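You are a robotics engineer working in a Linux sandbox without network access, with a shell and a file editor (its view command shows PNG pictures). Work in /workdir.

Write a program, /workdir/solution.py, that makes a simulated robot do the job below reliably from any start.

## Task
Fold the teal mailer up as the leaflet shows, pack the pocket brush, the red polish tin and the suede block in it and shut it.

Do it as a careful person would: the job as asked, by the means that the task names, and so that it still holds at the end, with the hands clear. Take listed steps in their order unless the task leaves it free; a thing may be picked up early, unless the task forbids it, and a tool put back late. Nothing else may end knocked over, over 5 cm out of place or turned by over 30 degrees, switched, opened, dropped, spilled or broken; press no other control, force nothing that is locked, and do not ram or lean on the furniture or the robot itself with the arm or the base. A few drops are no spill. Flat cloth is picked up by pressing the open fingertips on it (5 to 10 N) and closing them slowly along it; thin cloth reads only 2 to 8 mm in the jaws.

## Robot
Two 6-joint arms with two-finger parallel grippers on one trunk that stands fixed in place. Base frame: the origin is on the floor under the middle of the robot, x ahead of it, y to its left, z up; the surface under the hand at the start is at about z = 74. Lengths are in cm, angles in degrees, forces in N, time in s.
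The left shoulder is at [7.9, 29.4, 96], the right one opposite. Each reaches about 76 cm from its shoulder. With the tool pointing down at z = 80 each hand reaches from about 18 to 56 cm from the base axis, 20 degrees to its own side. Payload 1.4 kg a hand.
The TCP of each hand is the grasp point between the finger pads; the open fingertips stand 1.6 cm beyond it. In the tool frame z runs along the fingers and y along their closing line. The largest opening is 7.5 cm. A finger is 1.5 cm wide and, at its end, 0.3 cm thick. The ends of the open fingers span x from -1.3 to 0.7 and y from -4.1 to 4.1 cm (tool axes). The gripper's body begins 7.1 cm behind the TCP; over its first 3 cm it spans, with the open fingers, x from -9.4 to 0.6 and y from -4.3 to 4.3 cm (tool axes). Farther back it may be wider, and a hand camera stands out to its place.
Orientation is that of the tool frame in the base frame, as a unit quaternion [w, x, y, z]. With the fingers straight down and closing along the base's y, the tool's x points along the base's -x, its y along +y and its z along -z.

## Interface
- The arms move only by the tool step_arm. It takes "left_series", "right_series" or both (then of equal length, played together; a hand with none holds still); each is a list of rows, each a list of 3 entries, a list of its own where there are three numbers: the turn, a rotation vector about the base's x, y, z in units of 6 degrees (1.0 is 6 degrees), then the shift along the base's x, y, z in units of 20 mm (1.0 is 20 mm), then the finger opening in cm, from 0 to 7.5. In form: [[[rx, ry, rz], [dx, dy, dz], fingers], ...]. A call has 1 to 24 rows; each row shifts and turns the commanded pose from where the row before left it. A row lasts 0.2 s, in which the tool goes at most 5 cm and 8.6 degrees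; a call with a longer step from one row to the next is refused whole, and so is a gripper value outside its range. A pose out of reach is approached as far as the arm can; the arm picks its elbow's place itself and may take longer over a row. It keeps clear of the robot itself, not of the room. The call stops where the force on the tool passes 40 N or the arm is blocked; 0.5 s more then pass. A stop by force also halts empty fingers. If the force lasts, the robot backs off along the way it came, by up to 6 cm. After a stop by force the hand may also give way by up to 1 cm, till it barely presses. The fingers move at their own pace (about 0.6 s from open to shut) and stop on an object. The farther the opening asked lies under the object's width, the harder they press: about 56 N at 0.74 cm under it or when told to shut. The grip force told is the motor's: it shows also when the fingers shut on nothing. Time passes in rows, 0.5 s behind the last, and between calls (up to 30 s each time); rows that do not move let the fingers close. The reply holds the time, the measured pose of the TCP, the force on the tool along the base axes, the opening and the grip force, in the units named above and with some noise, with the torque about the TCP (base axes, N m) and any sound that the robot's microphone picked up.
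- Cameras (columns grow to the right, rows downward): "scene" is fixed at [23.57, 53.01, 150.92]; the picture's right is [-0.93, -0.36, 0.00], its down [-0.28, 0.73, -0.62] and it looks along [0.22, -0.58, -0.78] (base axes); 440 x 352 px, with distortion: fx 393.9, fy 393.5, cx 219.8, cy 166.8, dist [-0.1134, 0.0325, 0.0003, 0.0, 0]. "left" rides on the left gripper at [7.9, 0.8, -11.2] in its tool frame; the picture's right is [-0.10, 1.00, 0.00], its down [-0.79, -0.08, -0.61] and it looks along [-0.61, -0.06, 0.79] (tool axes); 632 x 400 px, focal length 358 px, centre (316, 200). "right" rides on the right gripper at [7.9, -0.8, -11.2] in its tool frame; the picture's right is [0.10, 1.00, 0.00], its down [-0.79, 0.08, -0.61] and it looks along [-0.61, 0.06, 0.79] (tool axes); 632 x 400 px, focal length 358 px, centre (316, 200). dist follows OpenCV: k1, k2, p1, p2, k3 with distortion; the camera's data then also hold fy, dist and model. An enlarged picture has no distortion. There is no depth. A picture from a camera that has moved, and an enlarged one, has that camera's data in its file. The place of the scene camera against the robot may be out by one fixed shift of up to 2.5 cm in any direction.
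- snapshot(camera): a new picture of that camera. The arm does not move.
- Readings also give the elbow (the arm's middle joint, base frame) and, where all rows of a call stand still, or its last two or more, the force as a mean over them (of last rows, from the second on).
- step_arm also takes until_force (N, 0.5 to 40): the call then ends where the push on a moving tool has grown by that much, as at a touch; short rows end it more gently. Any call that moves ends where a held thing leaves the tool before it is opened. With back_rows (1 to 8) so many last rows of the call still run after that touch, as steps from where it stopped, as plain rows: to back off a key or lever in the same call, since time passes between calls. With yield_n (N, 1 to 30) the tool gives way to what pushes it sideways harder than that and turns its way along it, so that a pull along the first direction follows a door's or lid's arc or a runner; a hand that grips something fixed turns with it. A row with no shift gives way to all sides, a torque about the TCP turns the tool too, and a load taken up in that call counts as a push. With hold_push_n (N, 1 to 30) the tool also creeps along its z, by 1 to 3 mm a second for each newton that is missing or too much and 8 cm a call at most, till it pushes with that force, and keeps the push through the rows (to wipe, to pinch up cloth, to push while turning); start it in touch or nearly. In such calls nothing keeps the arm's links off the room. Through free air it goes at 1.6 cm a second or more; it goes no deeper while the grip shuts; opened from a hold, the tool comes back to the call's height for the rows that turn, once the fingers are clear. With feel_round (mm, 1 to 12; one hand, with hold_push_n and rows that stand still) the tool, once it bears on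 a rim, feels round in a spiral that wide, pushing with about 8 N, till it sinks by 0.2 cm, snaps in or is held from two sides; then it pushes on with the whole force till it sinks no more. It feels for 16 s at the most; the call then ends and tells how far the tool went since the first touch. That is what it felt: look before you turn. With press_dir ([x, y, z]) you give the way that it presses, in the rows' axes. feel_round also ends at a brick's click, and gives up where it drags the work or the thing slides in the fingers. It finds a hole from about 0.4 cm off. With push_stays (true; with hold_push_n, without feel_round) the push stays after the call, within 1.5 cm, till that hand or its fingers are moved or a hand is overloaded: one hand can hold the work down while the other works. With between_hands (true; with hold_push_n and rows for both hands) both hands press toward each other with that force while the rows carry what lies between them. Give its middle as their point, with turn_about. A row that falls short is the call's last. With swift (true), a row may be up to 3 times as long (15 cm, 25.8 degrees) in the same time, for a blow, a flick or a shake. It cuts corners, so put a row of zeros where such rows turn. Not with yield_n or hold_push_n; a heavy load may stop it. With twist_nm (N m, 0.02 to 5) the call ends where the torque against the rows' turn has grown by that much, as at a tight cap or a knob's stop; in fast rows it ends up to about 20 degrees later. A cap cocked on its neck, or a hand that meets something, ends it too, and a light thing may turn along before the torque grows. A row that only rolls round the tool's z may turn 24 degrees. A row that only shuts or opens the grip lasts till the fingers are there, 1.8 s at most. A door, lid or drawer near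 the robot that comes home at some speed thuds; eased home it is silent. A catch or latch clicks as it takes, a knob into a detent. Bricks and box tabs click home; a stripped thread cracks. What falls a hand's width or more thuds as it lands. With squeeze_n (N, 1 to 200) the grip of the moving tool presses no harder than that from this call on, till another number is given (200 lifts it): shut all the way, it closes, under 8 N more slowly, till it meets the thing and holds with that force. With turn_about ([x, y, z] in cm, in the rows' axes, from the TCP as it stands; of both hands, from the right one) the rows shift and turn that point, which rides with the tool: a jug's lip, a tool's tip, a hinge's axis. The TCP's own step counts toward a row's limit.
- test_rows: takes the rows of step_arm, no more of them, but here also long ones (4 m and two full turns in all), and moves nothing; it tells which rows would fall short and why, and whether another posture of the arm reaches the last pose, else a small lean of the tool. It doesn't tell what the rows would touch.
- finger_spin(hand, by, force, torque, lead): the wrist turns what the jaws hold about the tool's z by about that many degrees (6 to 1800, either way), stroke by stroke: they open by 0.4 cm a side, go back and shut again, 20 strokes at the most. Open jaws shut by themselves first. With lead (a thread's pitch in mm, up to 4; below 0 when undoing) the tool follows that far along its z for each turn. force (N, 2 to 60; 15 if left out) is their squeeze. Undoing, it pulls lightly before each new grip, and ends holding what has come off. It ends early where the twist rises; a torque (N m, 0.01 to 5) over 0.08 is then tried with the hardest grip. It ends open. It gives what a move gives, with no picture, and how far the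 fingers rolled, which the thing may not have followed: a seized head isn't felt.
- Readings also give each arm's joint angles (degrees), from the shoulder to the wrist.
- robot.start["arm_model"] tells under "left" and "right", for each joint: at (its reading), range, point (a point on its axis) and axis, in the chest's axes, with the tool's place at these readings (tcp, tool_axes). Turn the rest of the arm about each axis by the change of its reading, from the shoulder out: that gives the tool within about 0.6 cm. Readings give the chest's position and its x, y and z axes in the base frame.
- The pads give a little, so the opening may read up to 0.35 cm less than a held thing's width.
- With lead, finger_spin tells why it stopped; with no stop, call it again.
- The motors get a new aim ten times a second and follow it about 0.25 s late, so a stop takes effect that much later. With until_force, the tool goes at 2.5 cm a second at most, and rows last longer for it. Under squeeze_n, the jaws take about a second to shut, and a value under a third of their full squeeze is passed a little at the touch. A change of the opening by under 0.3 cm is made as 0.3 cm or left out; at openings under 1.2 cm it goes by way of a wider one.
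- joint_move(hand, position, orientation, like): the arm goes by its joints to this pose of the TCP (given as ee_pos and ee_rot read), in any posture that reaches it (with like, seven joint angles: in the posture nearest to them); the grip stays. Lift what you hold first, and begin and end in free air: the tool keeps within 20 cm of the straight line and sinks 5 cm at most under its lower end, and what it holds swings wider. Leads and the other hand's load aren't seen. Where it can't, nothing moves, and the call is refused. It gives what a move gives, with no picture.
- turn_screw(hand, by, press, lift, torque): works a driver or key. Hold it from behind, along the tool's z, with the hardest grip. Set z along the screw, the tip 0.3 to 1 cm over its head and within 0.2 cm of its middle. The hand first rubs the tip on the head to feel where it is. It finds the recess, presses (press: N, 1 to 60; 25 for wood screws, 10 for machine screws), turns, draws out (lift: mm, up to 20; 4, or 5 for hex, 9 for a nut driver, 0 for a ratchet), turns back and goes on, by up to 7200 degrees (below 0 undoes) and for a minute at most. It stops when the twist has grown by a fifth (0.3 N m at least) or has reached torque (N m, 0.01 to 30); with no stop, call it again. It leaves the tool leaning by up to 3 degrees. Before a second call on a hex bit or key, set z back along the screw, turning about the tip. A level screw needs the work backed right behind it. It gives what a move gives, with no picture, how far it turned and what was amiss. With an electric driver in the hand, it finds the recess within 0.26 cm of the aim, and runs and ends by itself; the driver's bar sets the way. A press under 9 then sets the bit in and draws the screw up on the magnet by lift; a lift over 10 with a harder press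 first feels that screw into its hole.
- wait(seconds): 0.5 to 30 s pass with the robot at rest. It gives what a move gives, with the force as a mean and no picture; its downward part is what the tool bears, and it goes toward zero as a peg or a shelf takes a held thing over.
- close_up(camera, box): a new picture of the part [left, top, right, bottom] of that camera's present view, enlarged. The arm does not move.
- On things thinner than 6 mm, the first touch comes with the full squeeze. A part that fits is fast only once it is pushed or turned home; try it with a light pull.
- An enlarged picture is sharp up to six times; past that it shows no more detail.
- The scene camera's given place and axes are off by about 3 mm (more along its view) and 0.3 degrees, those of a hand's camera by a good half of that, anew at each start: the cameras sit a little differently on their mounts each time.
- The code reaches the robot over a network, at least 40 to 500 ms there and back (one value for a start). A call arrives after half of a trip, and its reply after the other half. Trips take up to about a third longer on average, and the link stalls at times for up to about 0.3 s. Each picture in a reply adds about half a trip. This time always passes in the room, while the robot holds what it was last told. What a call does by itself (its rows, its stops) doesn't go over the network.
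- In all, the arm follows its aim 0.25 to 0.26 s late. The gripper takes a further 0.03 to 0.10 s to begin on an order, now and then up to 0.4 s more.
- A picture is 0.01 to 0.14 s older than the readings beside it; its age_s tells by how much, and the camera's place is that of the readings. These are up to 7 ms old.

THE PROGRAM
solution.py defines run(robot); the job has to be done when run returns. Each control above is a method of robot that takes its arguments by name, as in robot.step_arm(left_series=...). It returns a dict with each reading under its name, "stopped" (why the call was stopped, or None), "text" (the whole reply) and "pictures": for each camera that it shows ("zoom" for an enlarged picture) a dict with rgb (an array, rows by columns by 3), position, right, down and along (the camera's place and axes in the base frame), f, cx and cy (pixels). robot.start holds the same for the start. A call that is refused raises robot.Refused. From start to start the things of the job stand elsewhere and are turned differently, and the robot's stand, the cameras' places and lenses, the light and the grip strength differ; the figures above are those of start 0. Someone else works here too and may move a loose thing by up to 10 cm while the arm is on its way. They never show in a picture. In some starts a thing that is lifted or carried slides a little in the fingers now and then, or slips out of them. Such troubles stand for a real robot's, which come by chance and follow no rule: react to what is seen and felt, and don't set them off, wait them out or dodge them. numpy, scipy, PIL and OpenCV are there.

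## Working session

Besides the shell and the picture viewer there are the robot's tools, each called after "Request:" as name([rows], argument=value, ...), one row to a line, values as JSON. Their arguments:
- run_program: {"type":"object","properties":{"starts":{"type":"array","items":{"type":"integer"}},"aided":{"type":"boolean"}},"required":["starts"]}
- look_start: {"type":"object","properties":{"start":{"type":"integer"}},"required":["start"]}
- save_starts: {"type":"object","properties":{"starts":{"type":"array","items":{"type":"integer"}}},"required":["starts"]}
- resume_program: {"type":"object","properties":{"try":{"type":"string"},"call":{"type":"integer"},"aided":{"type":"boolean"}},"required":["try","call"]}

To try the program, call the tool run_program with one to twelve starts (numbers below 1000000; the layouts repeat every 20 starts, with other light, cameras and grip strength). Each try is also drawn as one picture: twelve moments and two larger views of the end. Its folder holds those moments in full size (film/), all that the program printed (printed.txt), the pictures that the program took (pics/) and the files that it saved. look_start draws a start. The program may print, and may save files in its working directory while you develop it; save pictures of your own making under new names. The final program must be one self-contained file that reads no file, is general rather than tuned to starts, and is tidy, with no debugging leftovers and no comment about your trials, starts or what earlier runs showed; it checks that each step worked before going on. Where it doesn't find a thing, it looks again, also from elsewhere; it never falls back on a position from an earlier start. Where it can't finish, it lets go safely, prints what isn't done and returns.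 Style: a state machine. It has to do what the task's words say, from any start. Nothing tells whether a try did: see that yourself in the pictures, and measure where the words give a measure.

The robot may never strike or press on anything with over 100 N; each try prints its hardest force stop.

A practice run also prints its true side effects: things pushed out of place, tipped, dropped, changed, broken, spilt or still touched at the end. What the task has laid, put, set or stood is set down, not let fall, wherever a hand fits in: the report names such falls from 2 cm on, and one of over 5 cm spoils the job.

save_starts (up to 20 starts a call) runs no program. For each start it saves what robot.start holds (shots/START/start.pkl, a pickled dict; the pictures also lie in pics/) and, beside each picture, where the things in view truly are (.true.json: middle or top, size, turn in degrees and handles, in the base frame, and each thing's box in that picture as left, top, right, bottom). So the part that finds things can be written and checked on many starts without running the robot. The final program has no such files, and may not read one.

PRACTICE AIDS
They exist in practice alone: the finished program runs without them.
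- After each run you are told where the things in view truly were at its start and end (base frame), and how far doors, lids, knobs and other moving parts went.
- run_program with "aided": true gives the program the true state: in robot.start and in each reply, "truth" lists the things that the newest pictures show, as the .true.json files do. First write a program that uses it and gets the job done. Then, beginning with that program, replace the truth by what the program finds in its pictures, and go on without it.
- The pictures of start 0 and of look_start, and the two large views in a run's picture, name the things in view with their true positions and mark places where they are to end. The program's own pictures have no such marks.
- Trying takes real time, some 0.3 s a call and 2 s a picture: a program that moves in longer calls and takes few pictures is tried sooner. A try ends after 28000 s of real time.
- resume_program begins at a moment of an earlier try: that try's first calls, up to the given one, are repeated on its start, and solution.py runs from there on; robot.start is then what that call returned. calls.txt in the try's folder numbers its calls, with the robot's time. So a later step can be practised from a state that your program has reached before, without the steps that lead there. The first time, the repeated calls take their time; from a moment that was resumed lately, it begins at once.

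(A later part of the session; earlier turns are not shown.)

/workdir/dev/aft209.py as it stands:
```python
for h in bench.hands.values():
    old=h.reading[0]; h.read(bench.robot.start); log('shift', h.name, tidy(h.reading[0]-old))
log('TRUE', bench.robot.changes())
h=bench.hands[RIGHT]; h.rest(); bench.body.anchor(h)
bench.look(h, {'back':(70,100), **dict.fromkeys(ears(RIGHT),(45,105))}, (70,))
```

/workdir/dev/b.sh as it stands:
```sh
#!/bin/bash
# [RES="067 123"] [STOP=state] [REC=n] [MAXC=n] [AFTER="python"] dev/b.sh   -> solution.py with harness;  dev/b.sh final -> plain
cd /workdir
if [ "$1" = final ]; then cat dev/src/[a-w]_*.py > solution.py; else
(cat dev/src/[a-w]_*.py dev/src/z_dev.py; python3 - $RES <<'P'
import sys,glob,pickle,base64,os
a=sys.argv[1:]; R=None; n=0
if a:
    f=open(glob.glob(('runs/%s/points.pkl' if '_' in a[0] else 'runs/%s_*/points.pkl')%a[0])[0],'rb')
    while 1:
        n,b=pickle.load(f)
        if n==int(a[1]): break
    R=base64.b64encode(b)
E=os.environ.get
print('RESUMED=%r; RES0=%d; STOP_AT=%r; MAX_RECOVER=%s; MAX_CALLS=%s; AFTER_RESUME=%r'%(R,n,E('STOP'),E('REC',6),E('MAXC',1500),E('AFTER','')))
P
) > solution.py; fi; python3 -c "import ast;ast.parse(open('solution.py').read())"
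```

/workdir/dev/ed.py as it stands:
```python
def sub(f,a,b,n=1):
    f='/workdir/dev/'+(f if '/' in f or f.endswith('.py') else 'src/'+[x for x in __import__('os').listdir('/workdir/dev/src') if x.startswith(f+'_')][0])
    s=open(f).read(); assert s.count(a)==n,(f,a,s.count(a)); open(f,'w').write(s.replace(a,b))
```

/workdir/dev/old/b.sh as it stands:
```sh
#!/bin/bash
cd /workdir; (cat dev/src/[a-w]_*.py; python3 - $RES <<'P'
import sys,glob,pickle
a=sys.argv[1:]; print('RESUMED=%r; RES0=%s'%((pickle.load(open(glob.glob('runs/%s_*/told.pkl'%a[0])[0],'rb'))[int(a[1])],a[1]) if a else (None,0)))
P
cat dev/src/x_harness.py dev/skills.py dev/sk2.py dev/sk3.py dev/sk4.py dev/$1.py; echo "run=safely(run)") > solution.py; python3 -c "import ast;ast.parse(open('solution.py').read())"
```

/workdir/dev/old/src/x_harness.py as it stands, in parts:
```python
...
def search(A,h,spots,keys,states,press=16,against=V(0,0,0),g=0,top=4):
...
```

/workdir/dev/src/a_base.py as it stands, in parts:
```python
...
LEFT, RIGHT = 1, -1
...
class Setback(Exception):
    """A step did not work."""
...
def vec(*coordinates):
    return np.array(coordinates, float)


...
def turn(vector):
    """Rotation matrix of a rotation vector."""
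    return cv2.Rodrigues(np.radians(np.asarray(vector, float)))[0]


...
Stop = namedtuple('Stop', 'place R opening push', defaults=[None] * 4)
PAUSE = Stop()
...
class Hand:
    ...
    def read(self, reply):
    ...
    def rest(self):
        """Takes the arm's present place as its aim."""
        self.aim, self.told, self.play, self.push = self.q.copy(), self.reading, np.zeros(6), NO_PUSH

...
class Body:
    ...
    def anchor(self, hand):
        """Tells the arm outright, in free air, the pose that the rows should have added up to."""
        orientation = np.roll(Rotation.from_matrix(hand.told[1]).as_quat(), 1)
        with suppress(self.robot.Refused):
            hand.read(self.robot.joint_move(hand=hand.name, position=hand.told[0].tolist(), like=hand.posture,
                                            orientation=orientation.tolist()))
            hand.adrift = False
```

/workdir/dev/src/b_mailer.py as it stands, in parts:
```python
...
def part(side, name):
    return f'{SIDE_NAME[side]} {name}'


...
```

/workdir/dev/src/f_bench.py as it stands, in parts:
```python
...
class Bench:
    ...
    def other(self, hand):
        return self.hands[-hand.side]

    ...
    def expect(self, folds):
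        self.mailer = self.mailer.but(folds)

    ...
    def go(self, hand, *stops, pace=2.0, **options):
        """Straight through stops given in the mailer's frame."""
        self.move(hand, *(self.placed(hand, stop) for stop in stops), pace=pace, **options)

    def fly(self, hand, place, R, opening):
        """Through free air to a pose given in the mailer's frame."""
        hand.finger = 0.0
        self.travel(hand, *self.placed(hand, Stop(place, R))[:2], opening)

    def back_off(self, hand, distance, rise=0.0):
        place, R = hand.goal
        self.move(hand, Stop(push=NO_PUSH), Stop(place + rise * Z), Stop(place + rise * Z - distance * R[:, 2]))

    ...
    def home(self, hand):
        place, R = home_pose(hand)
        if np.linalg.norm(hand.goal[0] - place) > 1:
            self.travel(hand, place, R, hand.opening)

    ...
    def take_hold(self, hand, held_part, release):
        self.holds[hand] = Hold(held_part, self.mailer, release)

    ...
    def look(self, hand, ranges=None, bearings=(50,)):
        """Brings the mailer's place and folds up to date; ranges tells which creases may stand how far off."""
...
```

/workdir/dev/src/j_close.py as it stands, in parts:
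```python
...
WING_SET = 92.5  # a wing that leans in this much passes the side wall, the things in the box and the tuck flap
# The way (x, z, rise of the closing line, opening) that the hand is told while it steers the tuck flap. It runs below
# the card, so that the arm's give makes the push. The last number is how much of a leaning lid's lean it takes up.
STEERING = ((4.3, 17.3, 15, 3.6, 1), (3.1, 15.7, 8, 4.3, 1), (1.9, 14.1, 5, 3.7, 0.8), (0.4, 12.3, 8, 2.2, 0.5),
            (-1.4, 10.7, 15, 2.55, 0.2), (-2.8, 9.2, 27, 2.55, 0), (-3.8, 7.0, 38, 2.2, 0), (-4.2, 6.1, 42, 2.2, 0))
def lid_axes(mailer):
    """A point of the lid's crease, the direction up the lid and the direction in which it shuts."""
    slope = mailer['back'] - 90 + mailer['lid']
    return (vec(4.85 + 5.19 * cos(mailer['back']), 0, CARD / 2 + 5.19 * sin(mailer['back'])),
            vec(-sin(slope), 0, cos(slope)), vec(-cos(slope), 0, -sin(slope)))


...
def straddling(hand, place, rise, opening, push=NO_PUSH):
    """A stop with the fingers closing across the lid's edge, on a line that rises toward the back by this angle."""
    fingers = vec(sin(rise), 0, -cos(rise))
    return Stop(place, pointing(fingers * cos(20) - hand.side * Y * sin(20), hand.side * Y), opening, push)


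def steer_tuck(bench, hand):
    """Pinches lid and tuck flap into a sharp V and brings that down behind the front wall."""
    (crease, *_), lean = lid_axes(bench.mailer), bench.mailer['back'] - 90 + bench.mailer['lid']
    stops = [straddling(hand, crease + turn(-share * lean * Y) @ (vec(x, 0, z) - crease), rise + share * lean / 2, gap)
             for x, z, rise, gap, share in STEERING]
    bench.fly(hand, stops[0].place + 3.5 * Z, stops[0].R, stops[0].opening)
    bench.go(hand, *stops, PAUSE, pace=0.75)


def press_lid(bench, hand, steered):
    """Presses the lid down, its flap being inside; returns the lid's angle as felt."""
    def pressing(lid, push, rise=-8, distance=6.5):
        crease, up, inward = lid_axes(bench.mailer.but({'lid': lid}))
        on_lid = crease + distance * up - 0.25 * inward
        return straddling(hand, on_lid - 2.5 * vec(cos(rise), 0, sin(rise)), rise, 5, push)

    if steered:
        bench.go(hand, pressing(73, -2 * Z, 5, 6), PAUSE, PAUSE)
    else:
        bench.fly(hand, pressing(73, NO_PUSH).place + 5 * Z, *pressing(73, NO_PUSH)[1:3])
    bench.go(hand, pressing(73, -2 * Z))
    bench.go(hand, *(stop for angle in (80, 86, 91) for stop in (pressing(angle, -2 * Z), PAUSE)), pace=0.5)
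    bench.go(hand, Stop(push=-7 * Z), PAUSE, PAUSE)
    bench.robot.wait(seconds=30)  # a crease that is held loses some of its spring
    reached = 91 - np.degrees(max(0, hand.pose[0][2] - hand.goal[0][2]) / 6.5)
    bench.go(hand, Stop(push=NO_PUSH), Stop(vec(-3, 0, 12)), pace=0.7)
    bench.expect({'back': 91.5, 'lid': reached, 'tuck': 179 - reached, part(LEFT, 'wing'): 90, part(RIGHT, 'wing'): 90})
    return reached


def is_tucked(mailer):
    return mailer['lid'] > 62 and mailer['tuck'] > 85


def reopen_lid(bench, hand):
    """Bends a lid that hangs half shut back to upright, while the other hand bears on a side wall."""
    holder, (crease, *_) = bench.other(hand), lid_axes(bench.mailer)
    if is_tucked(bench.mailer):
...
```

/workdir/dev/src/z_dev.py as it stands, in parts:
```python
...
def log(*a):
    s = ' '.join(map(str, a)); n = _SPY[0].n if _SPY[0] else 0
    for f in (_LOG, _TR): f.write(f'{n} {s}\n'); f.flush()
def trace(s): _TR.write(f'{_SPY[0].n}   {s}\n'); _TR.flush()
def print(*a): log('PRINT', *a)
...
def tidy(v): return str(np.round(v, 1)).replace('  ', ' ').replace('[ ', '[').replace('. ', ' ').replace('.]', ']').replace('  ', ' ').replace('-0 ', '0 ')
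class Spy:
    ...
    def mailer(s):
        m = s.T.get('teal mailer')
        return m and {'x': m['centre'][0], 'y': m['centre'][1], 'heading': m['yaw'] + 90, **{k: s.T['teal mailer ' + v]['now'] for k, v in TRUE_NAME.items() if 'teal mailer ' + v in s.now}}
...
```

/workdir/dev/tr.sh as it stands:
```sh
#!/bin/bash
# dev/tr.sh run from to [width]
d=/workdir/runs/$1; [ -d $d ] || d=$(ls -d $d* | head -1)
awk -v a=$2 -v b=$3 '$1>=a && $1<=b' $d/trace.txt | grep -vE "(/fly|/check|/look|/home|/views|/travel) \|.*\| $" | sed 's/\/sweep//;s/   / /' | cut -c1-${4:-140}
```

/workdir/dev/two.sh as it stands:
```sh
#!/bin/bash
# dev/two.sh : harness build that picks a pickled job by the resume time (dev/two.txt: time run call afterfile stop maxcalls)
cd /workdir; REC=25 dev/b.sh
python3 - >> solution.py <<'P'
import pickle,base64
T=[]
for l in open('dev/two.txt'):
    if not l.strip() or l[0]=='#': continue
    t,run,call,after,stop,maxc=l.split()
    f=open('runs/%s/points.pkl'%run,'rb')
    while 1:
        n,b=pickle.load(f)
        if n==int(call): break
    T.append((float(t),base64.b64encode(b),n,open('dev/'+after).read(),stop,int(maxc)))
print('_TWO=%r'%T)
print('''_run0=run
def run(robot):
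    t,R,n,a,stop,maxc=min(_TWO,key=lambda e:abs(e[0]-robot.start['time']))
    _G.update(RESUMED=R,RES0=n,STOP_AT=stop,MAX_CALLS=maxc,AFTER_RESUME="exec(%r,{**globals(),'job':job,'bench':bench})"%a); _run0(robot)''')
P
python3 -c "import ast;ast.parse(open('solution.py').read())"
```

```bash
cd /workdir; dev/tr.sh 109_start250 500 590 230
```

```text
509  anchor left False [0 -0.1 0 ] [-0.1 0.1 0 ]
510  anchor right False [0 0 0] [-0.1 -0.1 0 ]
510 TRUE M[44.1 0.9 0.1 0 0 ] F=90 B=90 T=64 LW=88 RO=90 RT=96 RI=83 RFE=89 RBE=89 RW=93 brush[44.7 6 75.2 0 0 ] tin[46 1 75.1 140 0 ] block[44.5 -4 75.1 4 0 ]
511 <module>:3/look |r e[0.2 -0.1 0 ] F[0 0 -1] g7.5 | LT=91
514  saw <module>:3/look [44.4 0.2 -0.4] d[0.3 -0.7 -0.4] L=1(0) T=63(64) LW=87(88) RT=90(96) RI=90(83) RW=93(93) m128/0.92 0.6s
514 STATE shut t=1071 
515 shut:16/home |r e[0.2 0.1 -0.1] F[0 0 0] g7.5 | LO=90 LI=88 LFE=89
516 steer_tuck:5/fly |l e[-0.1 0.1 -0.1] F[-1 0 1] g3.6 | LBE=89
518 steer_tuck:6 |l e[0.1 -0.1 0.3] F[0 0 0] g2.2 | M[45.9 0.7 0.1 3 0 ] L=78 brush[46 5.9 75.2 -1 0 ] tin[47.1 0.9 75.1 139 0 ] block[45.5 -4.1 75.1 2 0 ]
519 press_lid:8 |l e[-0.6 0.5 -0.8] F[0 0 2] g5.0 | M[49 0.3 0.1 -8 0 ] L=71 brush[49.6 5.5 75.2 -12 0 ] tin[49.8 0.3 75.1 128 0 ] block[47.5 -4.3 75.1 -9 0 ]
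520 press_lid:11 |l e[-0.4 0.5 -0.7] F[0 0 2] g5.0 | L=67 T=67
521 press_lid:12 |l e[-0.5 0.4 -0.6] F[0 -1 -3] g5.0 | L=72 T=74
522 press_lid:13 |l e[-1.3 1 -2.1] F[0 0 -1] g5.0 | L=69
524 press_lid:16 |l e[-0.1 0.1 -0.3] F[0 0 3] g5.0 | M[49.8 -0.2 0.1 -5 0 ] L=36 T=64 brush[50 5 75.2 -8 0 ] tin[50.5 -0.1 75.1 132 0 ] block[48.6 -4.9 75.1 -5 0 ]
525 shut:20/check |l e[-0.2 -0.1 0 ] F[0 0 0] g7.5 | M[50.9 -0.3 0.1 -6 0 ] brush[51.1 5 75.2 -10 0 ] tin[51.4 -0.2 75.1 130 0 ] block[49.5 -4.9 75.1 -7 0 ]
528  saw shut:20/check [51 -0.9 -6.9] d[0.1 -0.6 -0.9] L=34(36) T=65(64) RT=90(96) m98/0.90 1.0s
528 STATE shut t=1133 
530 press_down:5 |r e[-0.1 0 -0.1] F[0 1 -1] g0.0 | 
531 press_down:6 |r e[0 -0.1 -0.2] F[1 1 -9] g0.0 | 
533 reopen_lid:10 |l e[-0.2 0.3 -0.3] F[2 0 -2] g0.0 | 
534 reopen_lid:11 |l e[0 0 0.4] F[3 0 -2] g0.0 | L=17 T=59
535 reopen_lid:11 |l e[0.2 0 0.2] F[2 0 -2] g0.0 | L=1 T=52
536 reopen_lid:11 |l e[-0.1 0.1 0 ] F[2 0 -1] g0.0 | L=-9
537 reopen_lid:11 |l e[-0.3 0.1 -0.2] F[2 0 -2] g0.0 | L=-21
538 reopen_lid:12 |l e[-0.1 0 0.2] F[-1 0 1] g0.0 | L=-5
539 lift_off:1/back_off |r e[0 0 -0.2] F[0 -1 2] g0.0 | 
544  saw shut:10/check [51.1 -0.9 -6.2] d[0.2 -0.6 -0.2] L=-5(-5) T=51(52) LW=93(88) RT=90(96) m84/0.87 0.5s
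544 STATE shut t=1166 
546 grip_wall:8 |l e[0.2 0 -0.1] F[1 0 -2] g0.6 | 
547 carry:6 |l e[0.1 0 -0.1] F[-3 0 5] g0.6 | M[43 0.7 0.1 1 0 ] brush[42.5 6 75.2 -3 0 ] tin[43.4 1 75.1 137 0 ] block[42.1 -4 75.1 0 0 ]
548 slip_off:1 |l e[0 -0.2 0 ] F[-3 1 4] g2.5 | brush[42.5 5.8 75.2 -3 0 ]
551  saw advance:5/check [43 0.1 0.8] d[0.1 -0.6 -0.2] RT=90(96) RI=90(83) m53/0.94 0.0s
551 STATE shut t=1184 
551 STATE set_wings t=1184 
556  saw set_wings:6/check [43.1 0.2 0.3] d[0.2 -0.5 -0.7] RT=90(96) RW=92(93) m118/0.93 0.2s
556 STATE shut t=1192 
556 STATE set_wings t=1192 
561  saw set_wings:6/check [43.1 -0.1 0.6] d[0.2 -0.8 -0.4] LW=88(88) RT=90(96) RI=90(83) m129/0.92 0.2s
561 STATE shut t=1200 
565 steer_tuck:6 |l e[0.3 -0.1 0.5] F[0 0 -0] g2.0 | M[43.3 0.6 0.1 0 0 ] L=76 T=100 brush[42.7 5.8 75.2 -4 0 ] tin[43.7 0.9 75.1 136 0 ]
566 press_lid:8 |l e[-0.5 0.2 -0.6] F[0 1 1] g5.0 | L=79 T=99 block[42.4 -4.1 75.1 -1 0 ]
567 press_lid:11 |l e[-0.1 0.3 -0.7] F[-1 1 3] g5.0 | 
568 press_lid:12 |l e[0 0.1 0.5] F[0 -2 -7] g5.0 | L=85 T=94
569 press_lid:13 |l e[0 0.1 0.5] F[0 -2 -11] g5.0 | 
571 press_lid:16 |l e[-0.2 0.1 -0.5] F[0 1 6] g5.0 | 
575  saw shut:20/check [43.5 0.1 -0.8] d[0.1 -0.5 -0.8] L=84(85) T=90(94) RT=90(96) m108/0.97 0.4s
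575 STATE shut t=1263 
576 clear_hands:11 |l e[-0.2 0 -0.2] F[0 0 2] g7.5 | 
577 clear_hands:12/back_off |l e[0 0.2 -0.2] F[0 0 2] g7.5 | 
579 clear_hands:11 |r e[-0.2 -0.2 0 ] F[0 0 2] g7.5 | 
580 clear_hands:12/back_off |r e[0 -0.2 -0.3] F[0 0 3] g7.5 | 
581 DONE t=1274 {'X': 43, 'Y': 1, 'H': 0, 'LO': 90, 'LT': 90, 'LI': 89, 'LFE': 89, 'LW': 89, 'RO': 90, 'RT': 96, 'RI': 83, 'RFE': 89, 'RBE': 89, 'RW': 93}
```

```bash
cd /workdir; cat > dev/steerstat.py <<'E'
import glob,re,sys
for d in sorted(sum((glob.glob(f'runs/{r}_start*') for r in sys.argv[1:]),[])):
    S={};M=None;out=[];pre=None
    try: L=open(d+'/trace.txt').read().split('\n')
    except: continue
    for l in L:
        if ' saw ' in l or 'DONE' in l: continue
        if 'steer_tuck:6' in l: pre=(dict(S),M)
        tail=l.split(' | ')[-1] if ' | ' in l else l if 'TRUE' in l else ''
        for k,v in re.findall(r'\b([A-Z]+)=(-?\d+)',tail): S[k]=int(v)
        m=re.search(r'\bM\[([^\]]*)\]',tail)
        if m: M=[float(x) for x in m.group(1).split()]
        m=re.search(r'tin\[([^\]]*)\]',tail)
        if m: S['tin']=float(m.group(1).split()[0])
        if 'steer_tuck:6' in l and pre[1]:
            p,m0=pre; out.append(f"LW{p.get('LW')} RW{p.get('RW')} T{p.get('T')} L{p.get('L')} LT{p.get('LT')} RT{p.get('RT')} -> L{S.get('L')} T{S.get('T')} dx{M[0]-m0[0]:.1f} dh{M[3]-m0[3]:.0f} tin{S.get('tin',0)-p.get('tin',0)-M[0]+m0[0]:.1f}")
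    print(d[5:],' || '.join(out[:2]))
E
python3 dev/steerstat.py 101 102 103 104 105 108 109
```

```text
101_start42 LW92 RW92 T75 L-5 LT92 RT95 -> L67 T146 dx-1.0 dh2 tin0.0 || LW92 RW87 T78 L-5 LT92 RT95 -> L66 T149 dx-1.5 dh3 tin0.2
102_start42 
103_start60 LW89 RW94 T67 L0 LT90 RT95 -> L68 T117 dx0.0 dh0 tin0.0
103_start61 LW92 RW92 T69 L-1 LT93 RT95 -> L66 T120 dx-0.2 dh0 tin0.0 || LW92 RW92 T55 L-5 LT93 RT95 -> L69 T117 dx0.0 dh0 tin0.0
103_start62 LW92 RW95 T70 L-1 LT96 RT91 -> L63 T142 dx-0.9 dh1 tin0.1
103_start63 LW89 RW93 T65 L0 LT95 RT95 -> L70 T109 dx0.0 dh0 tin0.0
103_start64 LW90 RW96 T67 L0 LT95 RT94 -> L68 T115 dx0.0 dh0 tin0.0
103_start65 LW89 RW94 T66 L0 LT91 RT94 -> L68 T115 dx0.0 dh0 tin0.0
103_start69 LW90 RW93 T71 L1 LT95 RT94 -> L67 T120 dx-0.2 dh0 tin0.2
103_start72 LW90 RW95 T68 L-1 LT94 RT97 -> L64 T124 dx0.0 dh0 tin0.0 || LW90 RW90 T53 L-5 LT94 RT97 -> L71 T70 dx1.8 dh4 tin0.1
103_start73 LW88 RW95 T66 L0 LT94 RT95 -> L67 T128 dx-0.6 dh1 tin0.3
103_start74 LW90 RW93 T66 L-1 LT95 RT93 -> L66 T117 dx0.0 dh0 tin0.0
103_start76 LW89 RW92 T66 L0 LT94 RT94 -> L69 T116 dx0.0 dh0 tin0.0
103_start78 LW88 RW92 T65 L-1 LT94 RT94 -> L67 T116 dx0.0 dh0 tin0.0
104_start72 
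105_start72 LW90 RW89 T53 L-5 LT94 RT95 -> L76 T122 dx0.0 dh0 tin0.0
108_start209 LW89 RW93 T65 L1 LT93 RT94 -> L77 T100 dx0.0 dh0 tin0.0
108_start250 LW88 RW92 T64 L0 LT95 RT93 -> L76 T100 dx0.0 dh0 tin0.0
109_start250 LW88 RW93 T64 LNone LT91 RT96 -> L78 T64 dx1.8 dh3 tin-0.7 || LW88 RW93 T52 L-5 LT91 RT96 -> L76 T100 dx0.3 dh-1 tin0.0
```

```bash
cd /workdir; cat > dev/aft250b.py <<'E'
for h in bench.hands.values():
    h.read(bench.robot.start); h.rest(); bench.body.anchor(h)
bench.look(bench.hands[RIGHT], {part(LEFT,'wing'):(70,120), part(RIGHT,'wing'):(70,120), 'tuck':(30,100), 'lid':(-10,20)}, (25,60))
hand=bench.hands[LEFT]; bench.home(bench.other(hand))
(crease, *_), lean = lid_axes(bench.mailer), bench.mailer['back'] - 90 + bench.mailer['lid']
S=np.array(STEERING,float); S2=[S[0]]
for a,b in zip(S,S[1:]): S2+=[(a+b)/2,b]
stops=[]
for x, z, rise, gap, share in S2: stops.append(straddling(hand, crease + turn(-share * lean * Y) @ (vec(x, 0, z) - crease), rise + share * lean / 2, gap))
bench.fly(hand, stops[0].place + 3.5 * Z, stops[0].R, stops[0].opening)
for s,r in zip(stops,S2):
    bench.go(hand, s, PAUSE, pace=0.75); T=bench.robot.T
    log('STEP', tidy(r[:4]), 'L %.1f T %.1f LW %.1f RW %.1f'%tuple(T['teal mailer '+k]['now'] for k in ('lid','tuck flap','left lid wing','right lid wing')))
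job.state=None
E
printf '529 108_start209 277 aft209.py pack_things 375\n1064.5 108_start250 508 aft250b.py none 575\n' > dev/two.txt; dev/two.sh; sed -n 1,200p dev/lidopt.py | head -70
```

```text
import sys,time,pickle; sys.path.insert(0,'/workdir/dev'); import numpy as np, lidv
np.set_printoptions(precision=1,suppress=True,linewidth=150)
START=np.array([4.6,19.,13]); PER=3
K0=np.array([[4.4,16.2,13,3.9],[3.4,13.9,13,2.8],[1.9,12.4,14,2.2],[.2,11.3,20,2.2],[-1.3,9.8,28,2.2],[-2.2,8.2,35,2.2],[-2.4,7.0,38,2.2]])
END=np.array([[-3.6,6.7,30,5,0,-1],[-3.5,6.9,20,5,0,-2],[-3.4,7.0,10,5,0,-2],[-3.4,7.0,5,5,0,-2]])
def rows(K):
    P=np.vstack([K[0]+[0,2.5,0,0],K]); o=[np.r_[P[0],0,0]]
    for a,b in zip(P,P[1:]):
        for i in range(1,PER+1): r=a+(b-a)*i/PER; r[3]=b[3]; o.append(np.r_[r,0,0])
    E=np.array([-3.35,6.9,5,5,0,-2]); return np.vstack(o+[np.r_[(o[-1]+(E-o[-1])*k)[:3],5,0,-2*k] for k in (.1,.25,.6,1)])
def costs(M):
    p=lambda v:np.maximum(0,v)
    return (3*~M['inside']+np.minimum(p(1.3-M['entry']),3)**1.5+.1*np.minimum(p(M['tilt']-1.5),10)+.3*np.minimum(p(M['X']-.5),3)+.07*np.minimum(p(M['Tmax']-122),30)
            +.8*p(M['reach']-3.2)+p(.7-M['wall'])+p(2.4-M['low'])*.5+.05*np.minimum(p(M['force']-8),10)+.03*p(70-M['L'])+.8*np.minimum(p(M['pop']-3.7),2))
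def evaluate(Ks,D):
    n=len(D['L']); R=np.repeat(np.stack([rows(K) for K in Ks],2),n,2); M=lidv.sim(R,{k:np.tile(v,len(Ks)) for k,v in D.items()},N=200)
    return np.nan_to_num(costs(M),nan=20).reshape(len(Ks),n),M
if __name__=='__main__':
    seed=int(sys.argv[1]); r=np.random.default_rng(seed); mean=pickle.load(open('/tmp/lid%d.pkl'%(seed-2),'rb')); sd=np.tile([.35,.35,4,.25],(len(mean),1))
    for g in range(int(sys.argv[2])):
        n=r.normal(size=(30,*mean.shape)); n=(n+np.roll(n,1,1)*.7)/1.22; Ks=mean+np.vstack([n,-n])*sd; Ks[0]=mean; Ks[:,:,2]=np.clip(Ks[:,:,2],-8,45); Ks[:,:,3]=np.clip(Ks[:,:,3],1.25,6)
        c,M=evaluate(Ks,lidv.draw(28,seed*1000+g)); c=c.mean(1)+.0006*(np.diff(Ks[:,:,2],2)**2).sum(1)+.01*(np.diff(Ks[:,:,:2],2,1)**2).sum((1,2))
        e=Ks[np.argsort(c)[:12]]; sd=np.maximum(.85*sd+.15*np.sqrt(((e-mean)**2).mean(0)),[.1,.1,1.2,.08]); mean=.3*mean+.7*e.mean(0)
        print(g,'%.2f %.2f in %.2f'%(c[0],c.min(),M['inside'][:28].mean()),flush=True); pickle.dump(mean,open('/tmp/lid%d.pkl'%seed,'wb'))
    print(mean)
```

Request:
resume_program(try="107_start250", call=555, aided=true)

```text
start 250: the program ran to its end; ended at 1097 s after 23 calls; force stops 0; side effects: care box lid is still touched; picture: runs/110_start250/film.png
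truly, at the start (base frame, cm): teal mailer middle [44.6, -6.1, 74.1], turned -74.0 degrees; pocket brush middle [51.3, 19.0, 75.0], turned -58.0 degrees; teal mailer inside top [45.0, -6.0, 74.2], turned -74.0 degrees; red polish tin middle [61.0, -32.0, 74.9], turned -29.0 degrees; suede block middle [64.1, -4.0, 75.1], turned 22.0 degrees; teal mailer right front ear middle [40.3, -17.6, 74.1], turned to -0.0 degrees (shut 90.0, open 0.0); teal mailer front wall middle [37.5, -8.1, 74.1], turned to -0.0 degrees (shut 90.0, open 0.0); teal mailer right outer wall middle [47.5, -16.3, 74.1], turned to 0.0 degrees (shut 90.0, open 0.0); teal mailer right wall top middle [48.3, -19.1, 74.1], turned to 0.0 degrees (shut 90.0, open 0.0); teal mailer right inner wall middle [49.1, -21.7, 74.1], turned to 0.0 degrees (shut 90.0, open 0.0); teal mailer left inner wall middle [40.1, 9.6, 74.1], turned to -0.0 degrees (shut 90.0, open 0.0); teal mailer left front ear middle [34.9, 1.5, 74.1], turned to -0.0 degrees (shut 90.0, open 0.0); teal mailer left wall top middle [40.9, 6.9, 74.1], turned to -0.0 degrees (shut 90.0, open 0.0); teal mailer left outer wall middle [41.7, 4.2, 74.1], turned to -0.0 degrees (shut 90.0, open 0.0); teal mailer right back ear middle [54.3, -13.6, 74.1], turned to 0.0 degrees (shut 90.0, open 0.0); teal mailer back wall middle [51.8, -4.0, 74.1], turned to -0.0 degrees (shut 90.0, open 0.0)
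truly, at the end (base frame, cm): teal mailer middle [44.1, 0.9, 74.1], turned -90.0 degrees; pocket brush middle [44.7, 6.0, 75.2], turned -90.0 degrees; teal mailer inside top [44.5, 0.9, 74.2], turned -90.0 degrees; red polish tin middle [46.0, 1.0, 75.1], turned 50.0 degrees; suede block middle [44.5, -4.0, 75.1], turned -86.0 degrees; teal mailer tuck flap middle [39.5, 0.9, 79.0], turned to 100.3 degrees (shut 90.0, open 0.0); teal mailer front wall middle [39.3, 0.9, 76.7], turned to 89.5 degrees (shut 90.0, open 0.0); teal mailer lid middle [44.2, 0.9, 80.3], turned to 76.6 degrees (shut 90.0, open 0.0); teal mailer left lid wing middle [43.7, 8.2, 78.4], turned to 88.5 degrees (shut 90.0, open 0.0); teal mailer left wall top middle [44.1, 8.8, 79.3], turned to 90.7 degrees (shut 90.0, open 0.0); teal mailer right lid wing middle [43.7, -6.2, 78.4], turned to 92.9 degrees (shut 90.0, open 0.0); teal mailer right wall top middle [44.1, -7.0, 79.3], turned to 96.1 degrees (shut 90.0, open 0.0); teal mailer left outer wall middle [44.1, 9.0, 76.7], turned to 89.5 degrees (shut 90.0, open 0.0); teal mailer back wall middle [48.9, 0.9, 76.7], turned to 91.5 degrees (shut 90.0, open 0.0); teal mailer right outer wall middle [44.1, -7.2, 76.7], turned to 89.5 degrees (shut 90.0, open 0.0); leaflet middle [79.1, -2.3, 87.3], turned -88.0 degrees
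truly, parts that move: teal mailer right front ear turns from 90 (shut) to 0 (open) degrees: -0 at the start, -0 to -0 on the way, -0 at the end; teal mailer front wall turns from 90 (shut) to 0 (open) degrees: -0 at the start, -0 to 89.5 on the way, 89.5 at the end; teal mailer right outer wall turns from 90 (shut) to 0 (open) degrees: 0 at the start, 0 to 89.5 on the way, 89.5 at the end; teal mailer right wall top turns from 90 (shut) to 0 (open) degrees: 0 at the start, 0 to 96.1 on the way, 96.1 at the end; teal mailer right inner wall turns from 90 (shut) to 0 (open) degrees: 0 at the start, 0 to 0 on the way, 0 at the end; teal mailer left inner wall turns from 90 (shut) to 0 (open) degrees: -0 at the start, -0 to 88.5 on the way, 88.5 at the end; teal mailer left front ear turns from 90 (shut) to 0 (open) degrees: -0 at the start, -0 to -0 on the way, -0 at the end; teal mailer left wall top turns from 90 (shut) to 0 (open) degrees: -0 at the start, -0 to 90.7 on the way, 90.7 at the end
```

```bash
cd /workdir; dev/tr.sh 110_start250 510 590 170
```

```text
510  anchor right False [0 0 0] [-0.1 -0.1 0 ]
511 <module>:2/look |r e[0.2 -0.1 0.1] F[0 0 -1] g7.5 | M[44.1 0.9 0.1 0 0 ] F=90 B=90 T=64 LO=90 LT=91 LI=88 LW=88 RO=90 RT=96 RW=93 brush[44.7 6 75.2 0 0 ] tin[46 1 75.
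514  saw <module>:2/look [44.3 0.2 -0.4] d[0.2 -0.7 -0.4] L=1(0) T=63(64) LW=87(88) RT=90(96) RW=93(93) m127/0.92 0.5s
517 <module>:11 |l e[0 0 0.5] F[0 -1 -1] g3.6 | 
517 STEP [4.3 17.3 15 3.6] L 0.0 T 64.2 LW 88.5 RW 92.9
518 <module>:11 |l e[0 0 0.1] F[0 0 -1] g4.0 | T=70
518 STEP [3.7 16.5 11.5 4 ] L 1.5 T 70.0 LW 88.5 RW 92.9
519 <module>:11 |l e[0.1 0 0.3] F[-1 0 1] g4.3 | L=5 T=76
519 STEP [3.1 15.7 8 4.3] L 4.6 T 75.7 LW 88.5 RW 92.9
520 <module>:11 |l e[0 -0.3 0.3] F[0 -1 -3] g4.0 | T=86
520 STEP [2.5 14.9 6.5 4 ] L 5.9 T 85.5 LW 88.5 RW 92.9
521 <module>:11 |l e[0.2 -0.3 0.2] F[0 -1 -3] g3.7 | L=8 T=96
521 STEP [1.9 14.1 5 3.7] L 7.7 T 96.4 LW 88.5 RW 92.9
522 <module>:11 |l e[0.3 -0.2 0.3] F[-1 1 1] g2.9 | L=12 T=108
522 STEP [1.2 13.2 6.5 3 ] L 11.6 T 108.4 LW 88.5 RW 92.9
523 <module>:11 |l e[0.6 -0.3 0.9] F[0 0 -2] g2.2 | B=92 L=16 T=115
523 STEP [0.4 12.3 8 2.2] L 15.6 T 114.9 LW 88.5 RW 92.9
524 <module>:11 |l e[0.7 -0.3 1.2] F[1 -1 -4] g2.2 | L=22
524 STEP [-0.5 11.5 11.5 2.4] L 22.0 T 115.8 LW 88.5 RW 92.9
525 <module>:11 |l e[0.6 -0.3 1.1] F[1 -1 -4] g2.5 | L=30
525 STEP [-1.4 10.7 15 2.6] L 30.1 T 115.1 LW 88.5 RW 92.9
526 <module>:11 |l e[0.4 -0.3 0.8] F[0 0 -1] g2.5 | L=40
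526 STEP [-2.1 10 21 2.6] L 40.0 T 114.0 LW 88.5 RW 92.9
527 <module>:11 |l e[0.2 -0.2 0.5] F[0 0 -0] g2.5 | L=51 T=110
527 STEP [-2.8 9.2 27 2.6] L 50.6 T 110.1 LW 88.5 RW 92.9
528 <module>:11 |l e[0.1 -0.2 0.5] F[0 0 0] g2.3 | L=60
528 STEP [-3.3 8.1 32.5 2.4] L 59.8 T 110.9 LW 88.5 RW 92.9
529 <module>:11 |l e[0.1 -0.2 0.3] F[0 0 -0] g2.1 | L=70
529 STEP [-3.8 7 38 2.2] L 70.2 T 108.6 LW 88.5 RW 92.9
530 <module>:11 |l e[0.1 -0.2 0.3] F[-1 0 0] g2.1 | L=73 T=106
530 STEP [-4 6.6 40 2.2] L 73.1 T 106.1 LW 88.5 RW 92.9
531 <module>:11 |l e[0 -0.1 0.3] F[0 0 0] g2.1 | L=77 T=100
531 STEP [-4.2 6.1 42 2.2] L 76.6 T 100.3 LW 88.5 RW 92.9
531 DONE t=1097 {'X': 44, 'Y': 1, 'H': 0, 'F': 90, 'B': 92, 'L': 77, 'T': 100, 'LO': 90, 'LT': 91, 'LI': 88, 'LW': 88, 'RO': 90, 'RT': 96, 'RW': 93}
```

```bash
cd /workdir; sed -n '/^    def go(/,/^    def sweep/p;/^    def home(/,/^    # holding/p;/^    # looking/,$p' dev/src/f_bench.py; grep -n "tuck" dev/src/b_mailer.py
```

```text
    def go(self, hand, *stops, pace=2.0, **options):
        """Straight through stops given in the mailer's frame."""
        self.move(hand, *(self.placed(hand, stop) for stop in stops), pace=pace, **options)

    def fly(self, hand, place, R, opening):
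        """Through free air to a pose given in the mailer's frame."""
        hand.finger = 0.0
        self.travel(hand, *self.placed(hand, Stop(place, R))[:2], opening)

    def back_off(self, hand, distance, rise=0.0):
        place, R = hand.goal
        self.move(hand, Stop(push=NO_PUSH), Stop(place + rise * Z), Stop(place + rise * Z - distance * R[:, 2]))

    def settle(self, hand):
        """Makes up for what the hand rests sideways off its goal."""
        place = hand.goal[0]
        for _ in range(2):
            miss = (place - hand.pose[0]) * [1, 1, 0]
            if np.linalg.norm(miss) > 0.2:
                self.move(hand, Stop(hand.goal[0] + np.clip(0.8 * miss, -0.4, 0.4)))

    def sweep(self, hand, arc, angles, moment, gain=0.4, most=14.0):
    def home(self, hand):
        place, R = home_pose(hand)
        if np.linalg.norm(hand.goal[0] - place) > 1:
            self.travel(hand, place, R, hand.opening)

    # holding the mailer
    # looking

    def picture(self, hand):
        other = self.other(hand)
        shot = self.robot.snapshot(camera=hand.name)['pictures'][hand.name]
        return Picture(self.cameras[hand], shot, hand.gap, arm_balls(other, other.q, other.gap))

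    def viewpoint(self, hand, target, R, distance):
        """The pose with this orientation from which the camera sees the target, or None if it is not to be had."""
        place = target - R @ (distance * GAZE + self.cameras[hand].mount)
        q = hand.joints_for(place, R, margin=4)
        if q is None or joint_room(q) < 4:
            return None
        rooms = self.rooms(hand, q, OPEN, self.obstacles(hand))
        return (place, R) if rooms[0 if self.busy(self.other(hand)) else 1:].min() > WANTED_ROOM else None

    def views(self, hand, target, distance, bearings, leans=(15, 25, 5, 35)):
        """Pictures of the target, one from each bearing (0 is the robot's side, 90 the hand's own) that can be had."""
        for angle in bearings:
            out = level(180 - hand.side * angle)
            poses = (self.viewpoint(hand, target, slanted(out, lean, out), distance + more)
                     for more in (0, 5) for lean in leans)
            pose = next(filter(None, poses), None)
            if pose:
                self.travel(hand, *pose, OPEN)
                yield self.picture(hand)

    def look(self, hand, ranges=None, bearings=(50,)):
        """Brings the mailer's place and folds up to date; ranges tells which creases may stand how far off."""
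        points = self.mailer.points()
        middle = (points.min(axis=0) + points.max(axis=0)) / 2
        distance = 31 + 0.5 * (middle[2] - TABLE) + 0.2 * np.ptp(points, axis=0).max()
        spare = [angle for angle in (60, 25, 90, 0) if min(abs(angle - np.array(bearings))) > 12]
        pictures = []
        for picture in self.views(hand, middle, distance, [*bearings, *spare]):
            pictures.append(picture)
            if len(pictures) >= len(bearings) and self.follow(pictures[-2:], ranges or {}):
                return
        if not (pictures and self.follow(pictures[-1:], ranges or {})):
            raise Setback('the mailer does not look as it should')

    def follow(self, pictures, ranges):
        """Fits the mailer to the pictures; tells whether it fits."""
        loose = [name for name in CREASES if self.mailer[name] and name not in self.locked]
        fits = []
        for turns in (None, range(-12, 13, 4), range(-90, 91, 6)):
            start = aligned(pictures[-1], aligned(pictures[-1], self.mailer, turns), (0,)) if turns else self.mailer
            fit = tracked(pictures, start, ranges, loose)
            fits.append((*match(pictures, fit), fit))
            if fits[-1][0] > 15 and fits[-1][1] > 0.85:
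                break
        length, share, fit = max(fits, key=lambda entry: entry[0] * entry[1])
        if length > 15 and share > 0.65:
            self.mailer = fit
        return self.mailer is fit


def home_pose(hand):
    return vec(32, 34 * hand.side, 94), pointing(-Z, -X)
27:        'tuck': ('lid', 19.43 * X, X, mirrored([(19.43, 6.82)] + corner)),
```

```bash
cd /workdir; sed -n '/^    # holding the mailer/,/^    # looking/p;/    def busy/,+3p;/    def expect/,+3p' dev/src/f_bench.py; grep -n "def lift_off" -A4 dev/src/*.py; grep -n "^def ramp" -A4 dev/src/*.py; sed -n 12,27p dev/src/b_mailer.py
python3 - <<'E'
exec(open('/workdir/dev/ed.py').read())
s=open('/workdir/dev/src/j_close.py').read()
old=s[s.index('def steer_tuck'):s.index('def press_lid')]
new='''def steer_tuck(bench, hand):
    """Pinches lid and tuck flap into a V, sees that this is sharp enough, and brings it down behind the front wall."""
    def stop(stage):
        x, z, rise, gap, share = (np.interp(stage, range(len(STEERING)), column) for column in zip(*STEERING))
        place = crease + turn(-share * lean * Y) @ (vec(x, 0, z) - crease)
        return straddling(hand, place, rise + share * lean / 2, gap + ease)

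    def steer(first, last):
        bench.go(hand, *map(stop, np.arange(first, last + 0.1, 0.5)), PAUSE, pace=0.4)

    def seen_tuck():
        bench.look(bench.other(hand), {'lid': (0, 80), 'tuck': (50, 160)}, (80,))
        return bench.mailer['tuck']

    (crease, *_), lean = lid_axes(bench.mailer), bench.mailer['back'] - 90 + bench.mailer['lid']
    ease = 0.0
    bench.fly(hand, stop(0).place + 3.5 * Z, stop(0).R, stop(0).opening)
    bench.go(hand, stop(0), pace=0.75)
    bench.take_hold(hand, 'lid', let_lid_go)
    for first, last, lid in ((0.5, 4, 32), (4.5, 5, 50)):
        steer(first, last)
        bench.expect({'lid': lid, 'tuck': SHARP_V})
        miss = seen_tuck() - SHARP_V
        if miss < -30:
            raise Setback('the tuck flap is not between the fingers')
        ease += np.sign(miss) * np.clip(abs(miss) / 22, 0.35, 0.7) * (abs(miss) > 6)
        bench.go(hand, stop(last), PAUSE)
    steer(5.5, 7)
    del bench.holds[hand]


def let_lid_go(bench, hand):
    bench.go(hand, Stop(opening=5), PAUSE, PAUSE)
    bench.back_off(hand, 7)


'''
sub('j',old,new)
sub('j',"# The way (x, z, rise","SHARP_V = 120  # a tuck flap bent so far passes inside the front wall\n# The way (x, z, rise")
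E
cat > dev/aft250c.py <<'E'
for h in bench.hands.values():
    h.read(bench.robot.start); h.rest(); bench.body.anchor(h)
bench.look(bench.hands[RIGHT], {part(LEFT,'wing'):(70,120), part(RIGHT,'wing'):(70,120), 'tuck':(30,100), 'lid':(-10,20)}, (25,60))
job.wings_to_set=[]
E
printf '529 108_start209 277 aft209.py pack_things 375\n1064.5 108_start250 508 aft250c.py none 520\n' > dev/two.txt; dev/two.sh
```

```text
    def busy(self, hand):
        return hand in self.holds or hand in self.loads

    def expect(self, folds):
    def expect(self, folds):
        self.mailer = self.mailer.but(folds)

    # moves in the mailer's frame
    # holding the mailer

    def take_hold(self, hand, held_part, release):
        self.holds[hand] = Hold(held_part, self.mailer, release)

    def holds_by(self, hand, held_part):
        return hand in self.holds and self.holds[hand].part == held_part

    def release(self, hand):
        if hand in self.holds:
            try:
                self.holds[hand].release(self, hand)
            finally:
                del self.holds[hand]

    # looking
dev/src/h_fold.py:10:def lift_off(bench, hand):
dev/src/h_fold.py-11-    bench.back_off(hand, 10, rise=1.0)
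dev/src/h_fold.py-12-
dev/src/h_fold.py-13-
dev/src/h_fold.py-14-def press_down(bench, hand, spot, R, force):
dev/src/f_bench.py:13:def ramp(angles, values):
dev/src/f_bench.py-14-    return lambda angle: np.interp(angle, angles, values)
dev/src/f_bench.py-15-
dev/src/f_bench.py-16-
dev/src/f_bench.py-17-def value_at(angle, value):
    return f'{SIDE_NAME[side]} {name}'


def build_panels():
    """name -> (parent, point on the crease, direction from the crease outward, outline) on the flat blank."""
    notch = [(-10.01 + 1.05 * cos(angle), 1.05 * sin(angle)) for angle in (15, 45, 70, 90)]
    corner = [(22.0 + 2.1 * sin(angle), 4.72 + 2.1 * cos(angle)) for angle in (0, 22, 45, 68, 90)]
    ear = [(5.1, 7.84), (5.1, 11.85), (5.5, 12.22), (8.3, 12.22), (9.75, 9.75), (9.85, 7.84)]
    wing = [(10.25, 7.25), (10.3, 7.8), (10.55, 8.5), (11.37, 9.6), (12.68, 10.69), (14.15, 11.62),
            (17.45, 11.62), (18.95, 7.25)]
    panels = {
        'floor': (None, None, None, mirrored([(-4.85, 8.08), (4.85, 8.08)])),
        'front': ('floor', -4.85 * X, -X, mirrored(notch + [(-10.01, 7.84), (-4.85, 7.84)])),
        'back': ('floor', 4.85 * X, X, mirrored([(4.85, 7.84), (10.04, 7.84)])),
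        'lid': ('back', 10.04 * X, X, mirrored([(10.04, 7.25), (19.43, 7.25)])),
        'tuck': ('lid', 19.43 * X, X, mirrored([(19.43, 6.82)] + corner)),
```

Request:
resume_program(try="107_start250", call=555, aided=true)

```text
start 250: the program ran to its end; ended at 1098 s after 19 calls; force stops 0; side effects: care box lid is still touched; care box flap is still touched; picture: runs/111_start250/film.png
truly, at the start (base frame, cm): teal mailer middle [44.6, -6.1, 74.1], turned -74.0 degrees; pocket brush middle [51.3, 19.0, 75.0], turned -58.0 degrees; teal mailer inside top [45.0, -6.0, 74.2], turned -74.0 degrees; red polish tin middle [61.0, -32.0, 74.9], turned -29.0 degrees; suede block middle [64.1, -4.0, 75.1], turned 22.0 degrees; teal mailer right front ear middle [40.3, -17.6, 74.1], turned to -0.0 degrees (shut 90.0, open 0.0); teal mailer front wall middle [37.5, -8.1, 74.1], turned to -0.0 degrees (shut 90.0, open 0.0); teal mailer right outer wall middle [47.5, -16.3, 74.1], turned to 0.0 degrees (shut 90.0, open 0.0); teal mailer right wall top middle [48.3, -19.1, 74.1], turned to 0.0 degrees (shut 90.0, open 0.0); teal mailer right inner wall middle [49.1, -21.7, 74.1], turned to 0.0 degrees (shut 90.0, open 0.0); teal mailer left inner wall middle [40.1, 9.6, 74.1], turned to -0.0 degrees (shut 90.0, open 0.0); teal mailer left front ear middle [34.9, 1.5, 74.1], turned to -0.0 degrees (shut 90.0, open 0.0); teal mailer left wall top middle [40.9, 6.9, 74.1], turned to -0.0 degrees (shut 90.0, open 0.0); teal mailer left outer wall middle [41.7, 4.2, 74.1], turned to -0.0 degrees (shut 90.0, open 0.0); teal mailer right back ear middle [54.3, -13.6, 74.1], turned to 0.0 degrees (shut 90.0, open 0.0); teal mailer back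 wall middle [51.8, -4.0, 74.1], turned to -0.0 degrees (shut 90.0, open 0.0)
truly, at the end (base frame, cm): teal mailer middle [44.3, 0.9, 74.1], turned -90.0 degrees; pocket brush middle [44.8, 5.9, 75.2], turned -90.0 degrees; teal mailer inside top [44.7, 0.9, 74.2], turned -90.0 degrees; red polish tin middle [46.2, 1.0, 75.1], turned 50.0 degrees; suede block middle [44.7, -4.0, 75.1], turned -86.0 degrees; teal mailer tuck flap middle [40.5, 0.9, 80.9], turned to 116.4 degrees (shut 90.0, open 0.0); teal mailer lid middle [44.7, 0.9, 81.3], turned to 64.2 degrees (shut 90.0, open 0.0); teal mailer front wall middle [39.4, 0.9, 76.7], turned to 89.5 degrees (shut 90.0, open 0.0); teal mailer left lid wing middle [43.8, 8.2, 79.6], turned to 88.5 degrees (shut 90.0, open 0.0); teal mailer right lid wing middle [43.8, -6.3, 79.6], turned to 92.9 degrees (shut 90.0, open 0.0); teal mailer left wall top middle [44.3, 8.7, 79.3], turned to 90.7 degrees (shut 90.0, open 0.0); teal mailer right wall top middle [44.3, -7.0, 79.3], turned to 96.1 degrees (shut 90.0, open 0.0); teal mailer left front ear middle [41.5, 8.7, 76.5], turned to 89.4 degrees (shut 90.0, open 0.0); teal mailer left inner wall middle [44.3, 8.5, 76.8], turned to 88.5 degrees (shut 90.0, open 0.0); teal mailer left outer wall middle [44.3, 9.0, 76.7], turned to 89.5 degrees (shut 90.0, open 0.0); teal mailer back wall middle [49.1, 0.9, 76.7], turned to 91.4 degrees (shut 90.0, open 0.0)
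truly, parts that move: teal mailer right front ear turns from 90 (shut) to 0 (open) degrees: -0 at the start, -0 to 89.4 on the way, 89.4 at the end; teal mailer front wall turns from 90 (shut) to 0 (open) degrees: -0 at the start, -0 to 89.5 on the way, 89.5 at the end; teal mailer right outer wall turns from 90 (shut) to 0 (open) degrees: 0 at the start, 0 to 89.5 on the way, 89.5 at the end; teal mailer right wall top turns from 90 (shut) to 0 (open) degrees: 0 at the start, 0 to 96.1 on the way, 96.1 at the end; teal mailer right inner wall turns from 90 (shut) to 0 (open) degrees: 0 at the start, 0 to 0 on the way, 0 at the end; teal mailer left inner wall turns from 90 (shut) to 0 (open) degrees: -0 at the start, -0 to 88.5 on the way, 88.5 at the end; teal mailer left front ear turns from 90 (shut) to 0 (open) degrees: -0 at the start, -0 to 89.4 on the way, 89.4 at the end; teal mailer left wall top turns from 90 (shut) to 0 (open) degrees: -0 at the start, -0 to 90.7 on the way, 90.7 at the end
```

```bash
cd /workdir; dev/tr.sh 111_start250 513 590 170; tail -3 runs/111_start250/printed.txt
```

```text
513 <module>:2/look |r e[0.1 -0.1 -0.2] F[0 0 1] g7.5 | RFE=89
514  saw <module>:2/look [44.3 0.2 -0.4] d[0.2 -0.7 -0.4] L=1(0) T=64(64) LW=87(88) RT=90(96) RW=92(93) m128/0.92 0.4s
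514 STATE shut t=1070 
517 steer_tuck:17 |l e[-0.2 -0.1 0.1] F[0 0 1] g3.6 | 
519 steer:1 |l e[0.5 -0.2 1 ] F[0 0 -1] g2.6 | B=92 L=31 T=115
521  saw seen_tuck:1/look [44.2 0.5 -0.3] d[0.1 -0.4 -0.3] L=34(31) T=112(114) RT=90(96) m54/0.95 0.2s
522 steer_tuck:26 |l e[0.4 -0.2 0.9] F[-1 0 -0] g2.2 | L=33 T=119 LFE=89
523 steer:1 |l e[0.3 -0.2 0.7] F[0 0 1] g2.2 | L=49 T=117
525  saw seen_tuck:1/look [44.1 0.4 -0.1] d[0 -0.5 -0.1] L=52(49) T=115(117) RT=90(96) m45/0.91 0.2s
526 steer_tuck:26 |l e[0.3 -0.2 0.7] F[0 0 1] g2.2 | 
527 STOP stopped in row 5 (left hand): the held thing left the tool; the commanded pose is now the measured one
527 steer:1 |l e[0 0 0] F[0 0 0] g1.9 | M[44.3 0.9 0.1 0 0 ] L=64 tin[46.2 1 75.1 140 0 ] block[44.7 -4 75.1 4 0 ]
527 SETBACK stopped in row 5 (left hand): the held thing left the tool; the commanded pose is now the measured one ['advance', 'shut', 'steer_tuck', 'steer', 'go', 'move'
527 STATE shut t=1098 upset
```

```bash
cd /workdir; grep -n "Halted" dev/src/[b-k]*.py; python3 - <<'E'
exec(open('/workdir/dev/ed.py').read())
sub('j',"""        bench.go(hand, *map(stop, np.arange(first, last + 0.1, 0.5)), PAUSE, pace=0.4)
""","""        try:
            bench.go(hand, *map(stop, np.arange(first, last + 0.1, 0.5)), PAUSE, pace=0.4)
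        except Halted as halt:  # the V is meant to slide between the fingers
            if 'left the tool' not in str(halt):
                raise
            bench.go(hand, stop(last), PAUSE, pace=0.4)
""")
sub('j',"gap + ease)","max(1.3, gap + ease))")
sub('j',"""    steer(5.5, 7)
    del""","""    steer(5.5, 7)
    bench.expect({'lid': 76, 'tuck': 101})
    if seen_tuck() < 80:
        raise Setback('the tuck flap has missed the box')
    del""")
sub('j',"{'lid': (0, 80), 'tuck': (50, 160)}","{'lid': (0, 90), 'tuck': (50, 160)}")
E
printf '529 108_start209 277 aft209.py pack_things 320\n1064.5 108_start250 508 aft250c.py none 520\n' > dev/two.txt; dev/two.sh
```

```text
dev/src/h_fold.py:111:    except Halted:
```

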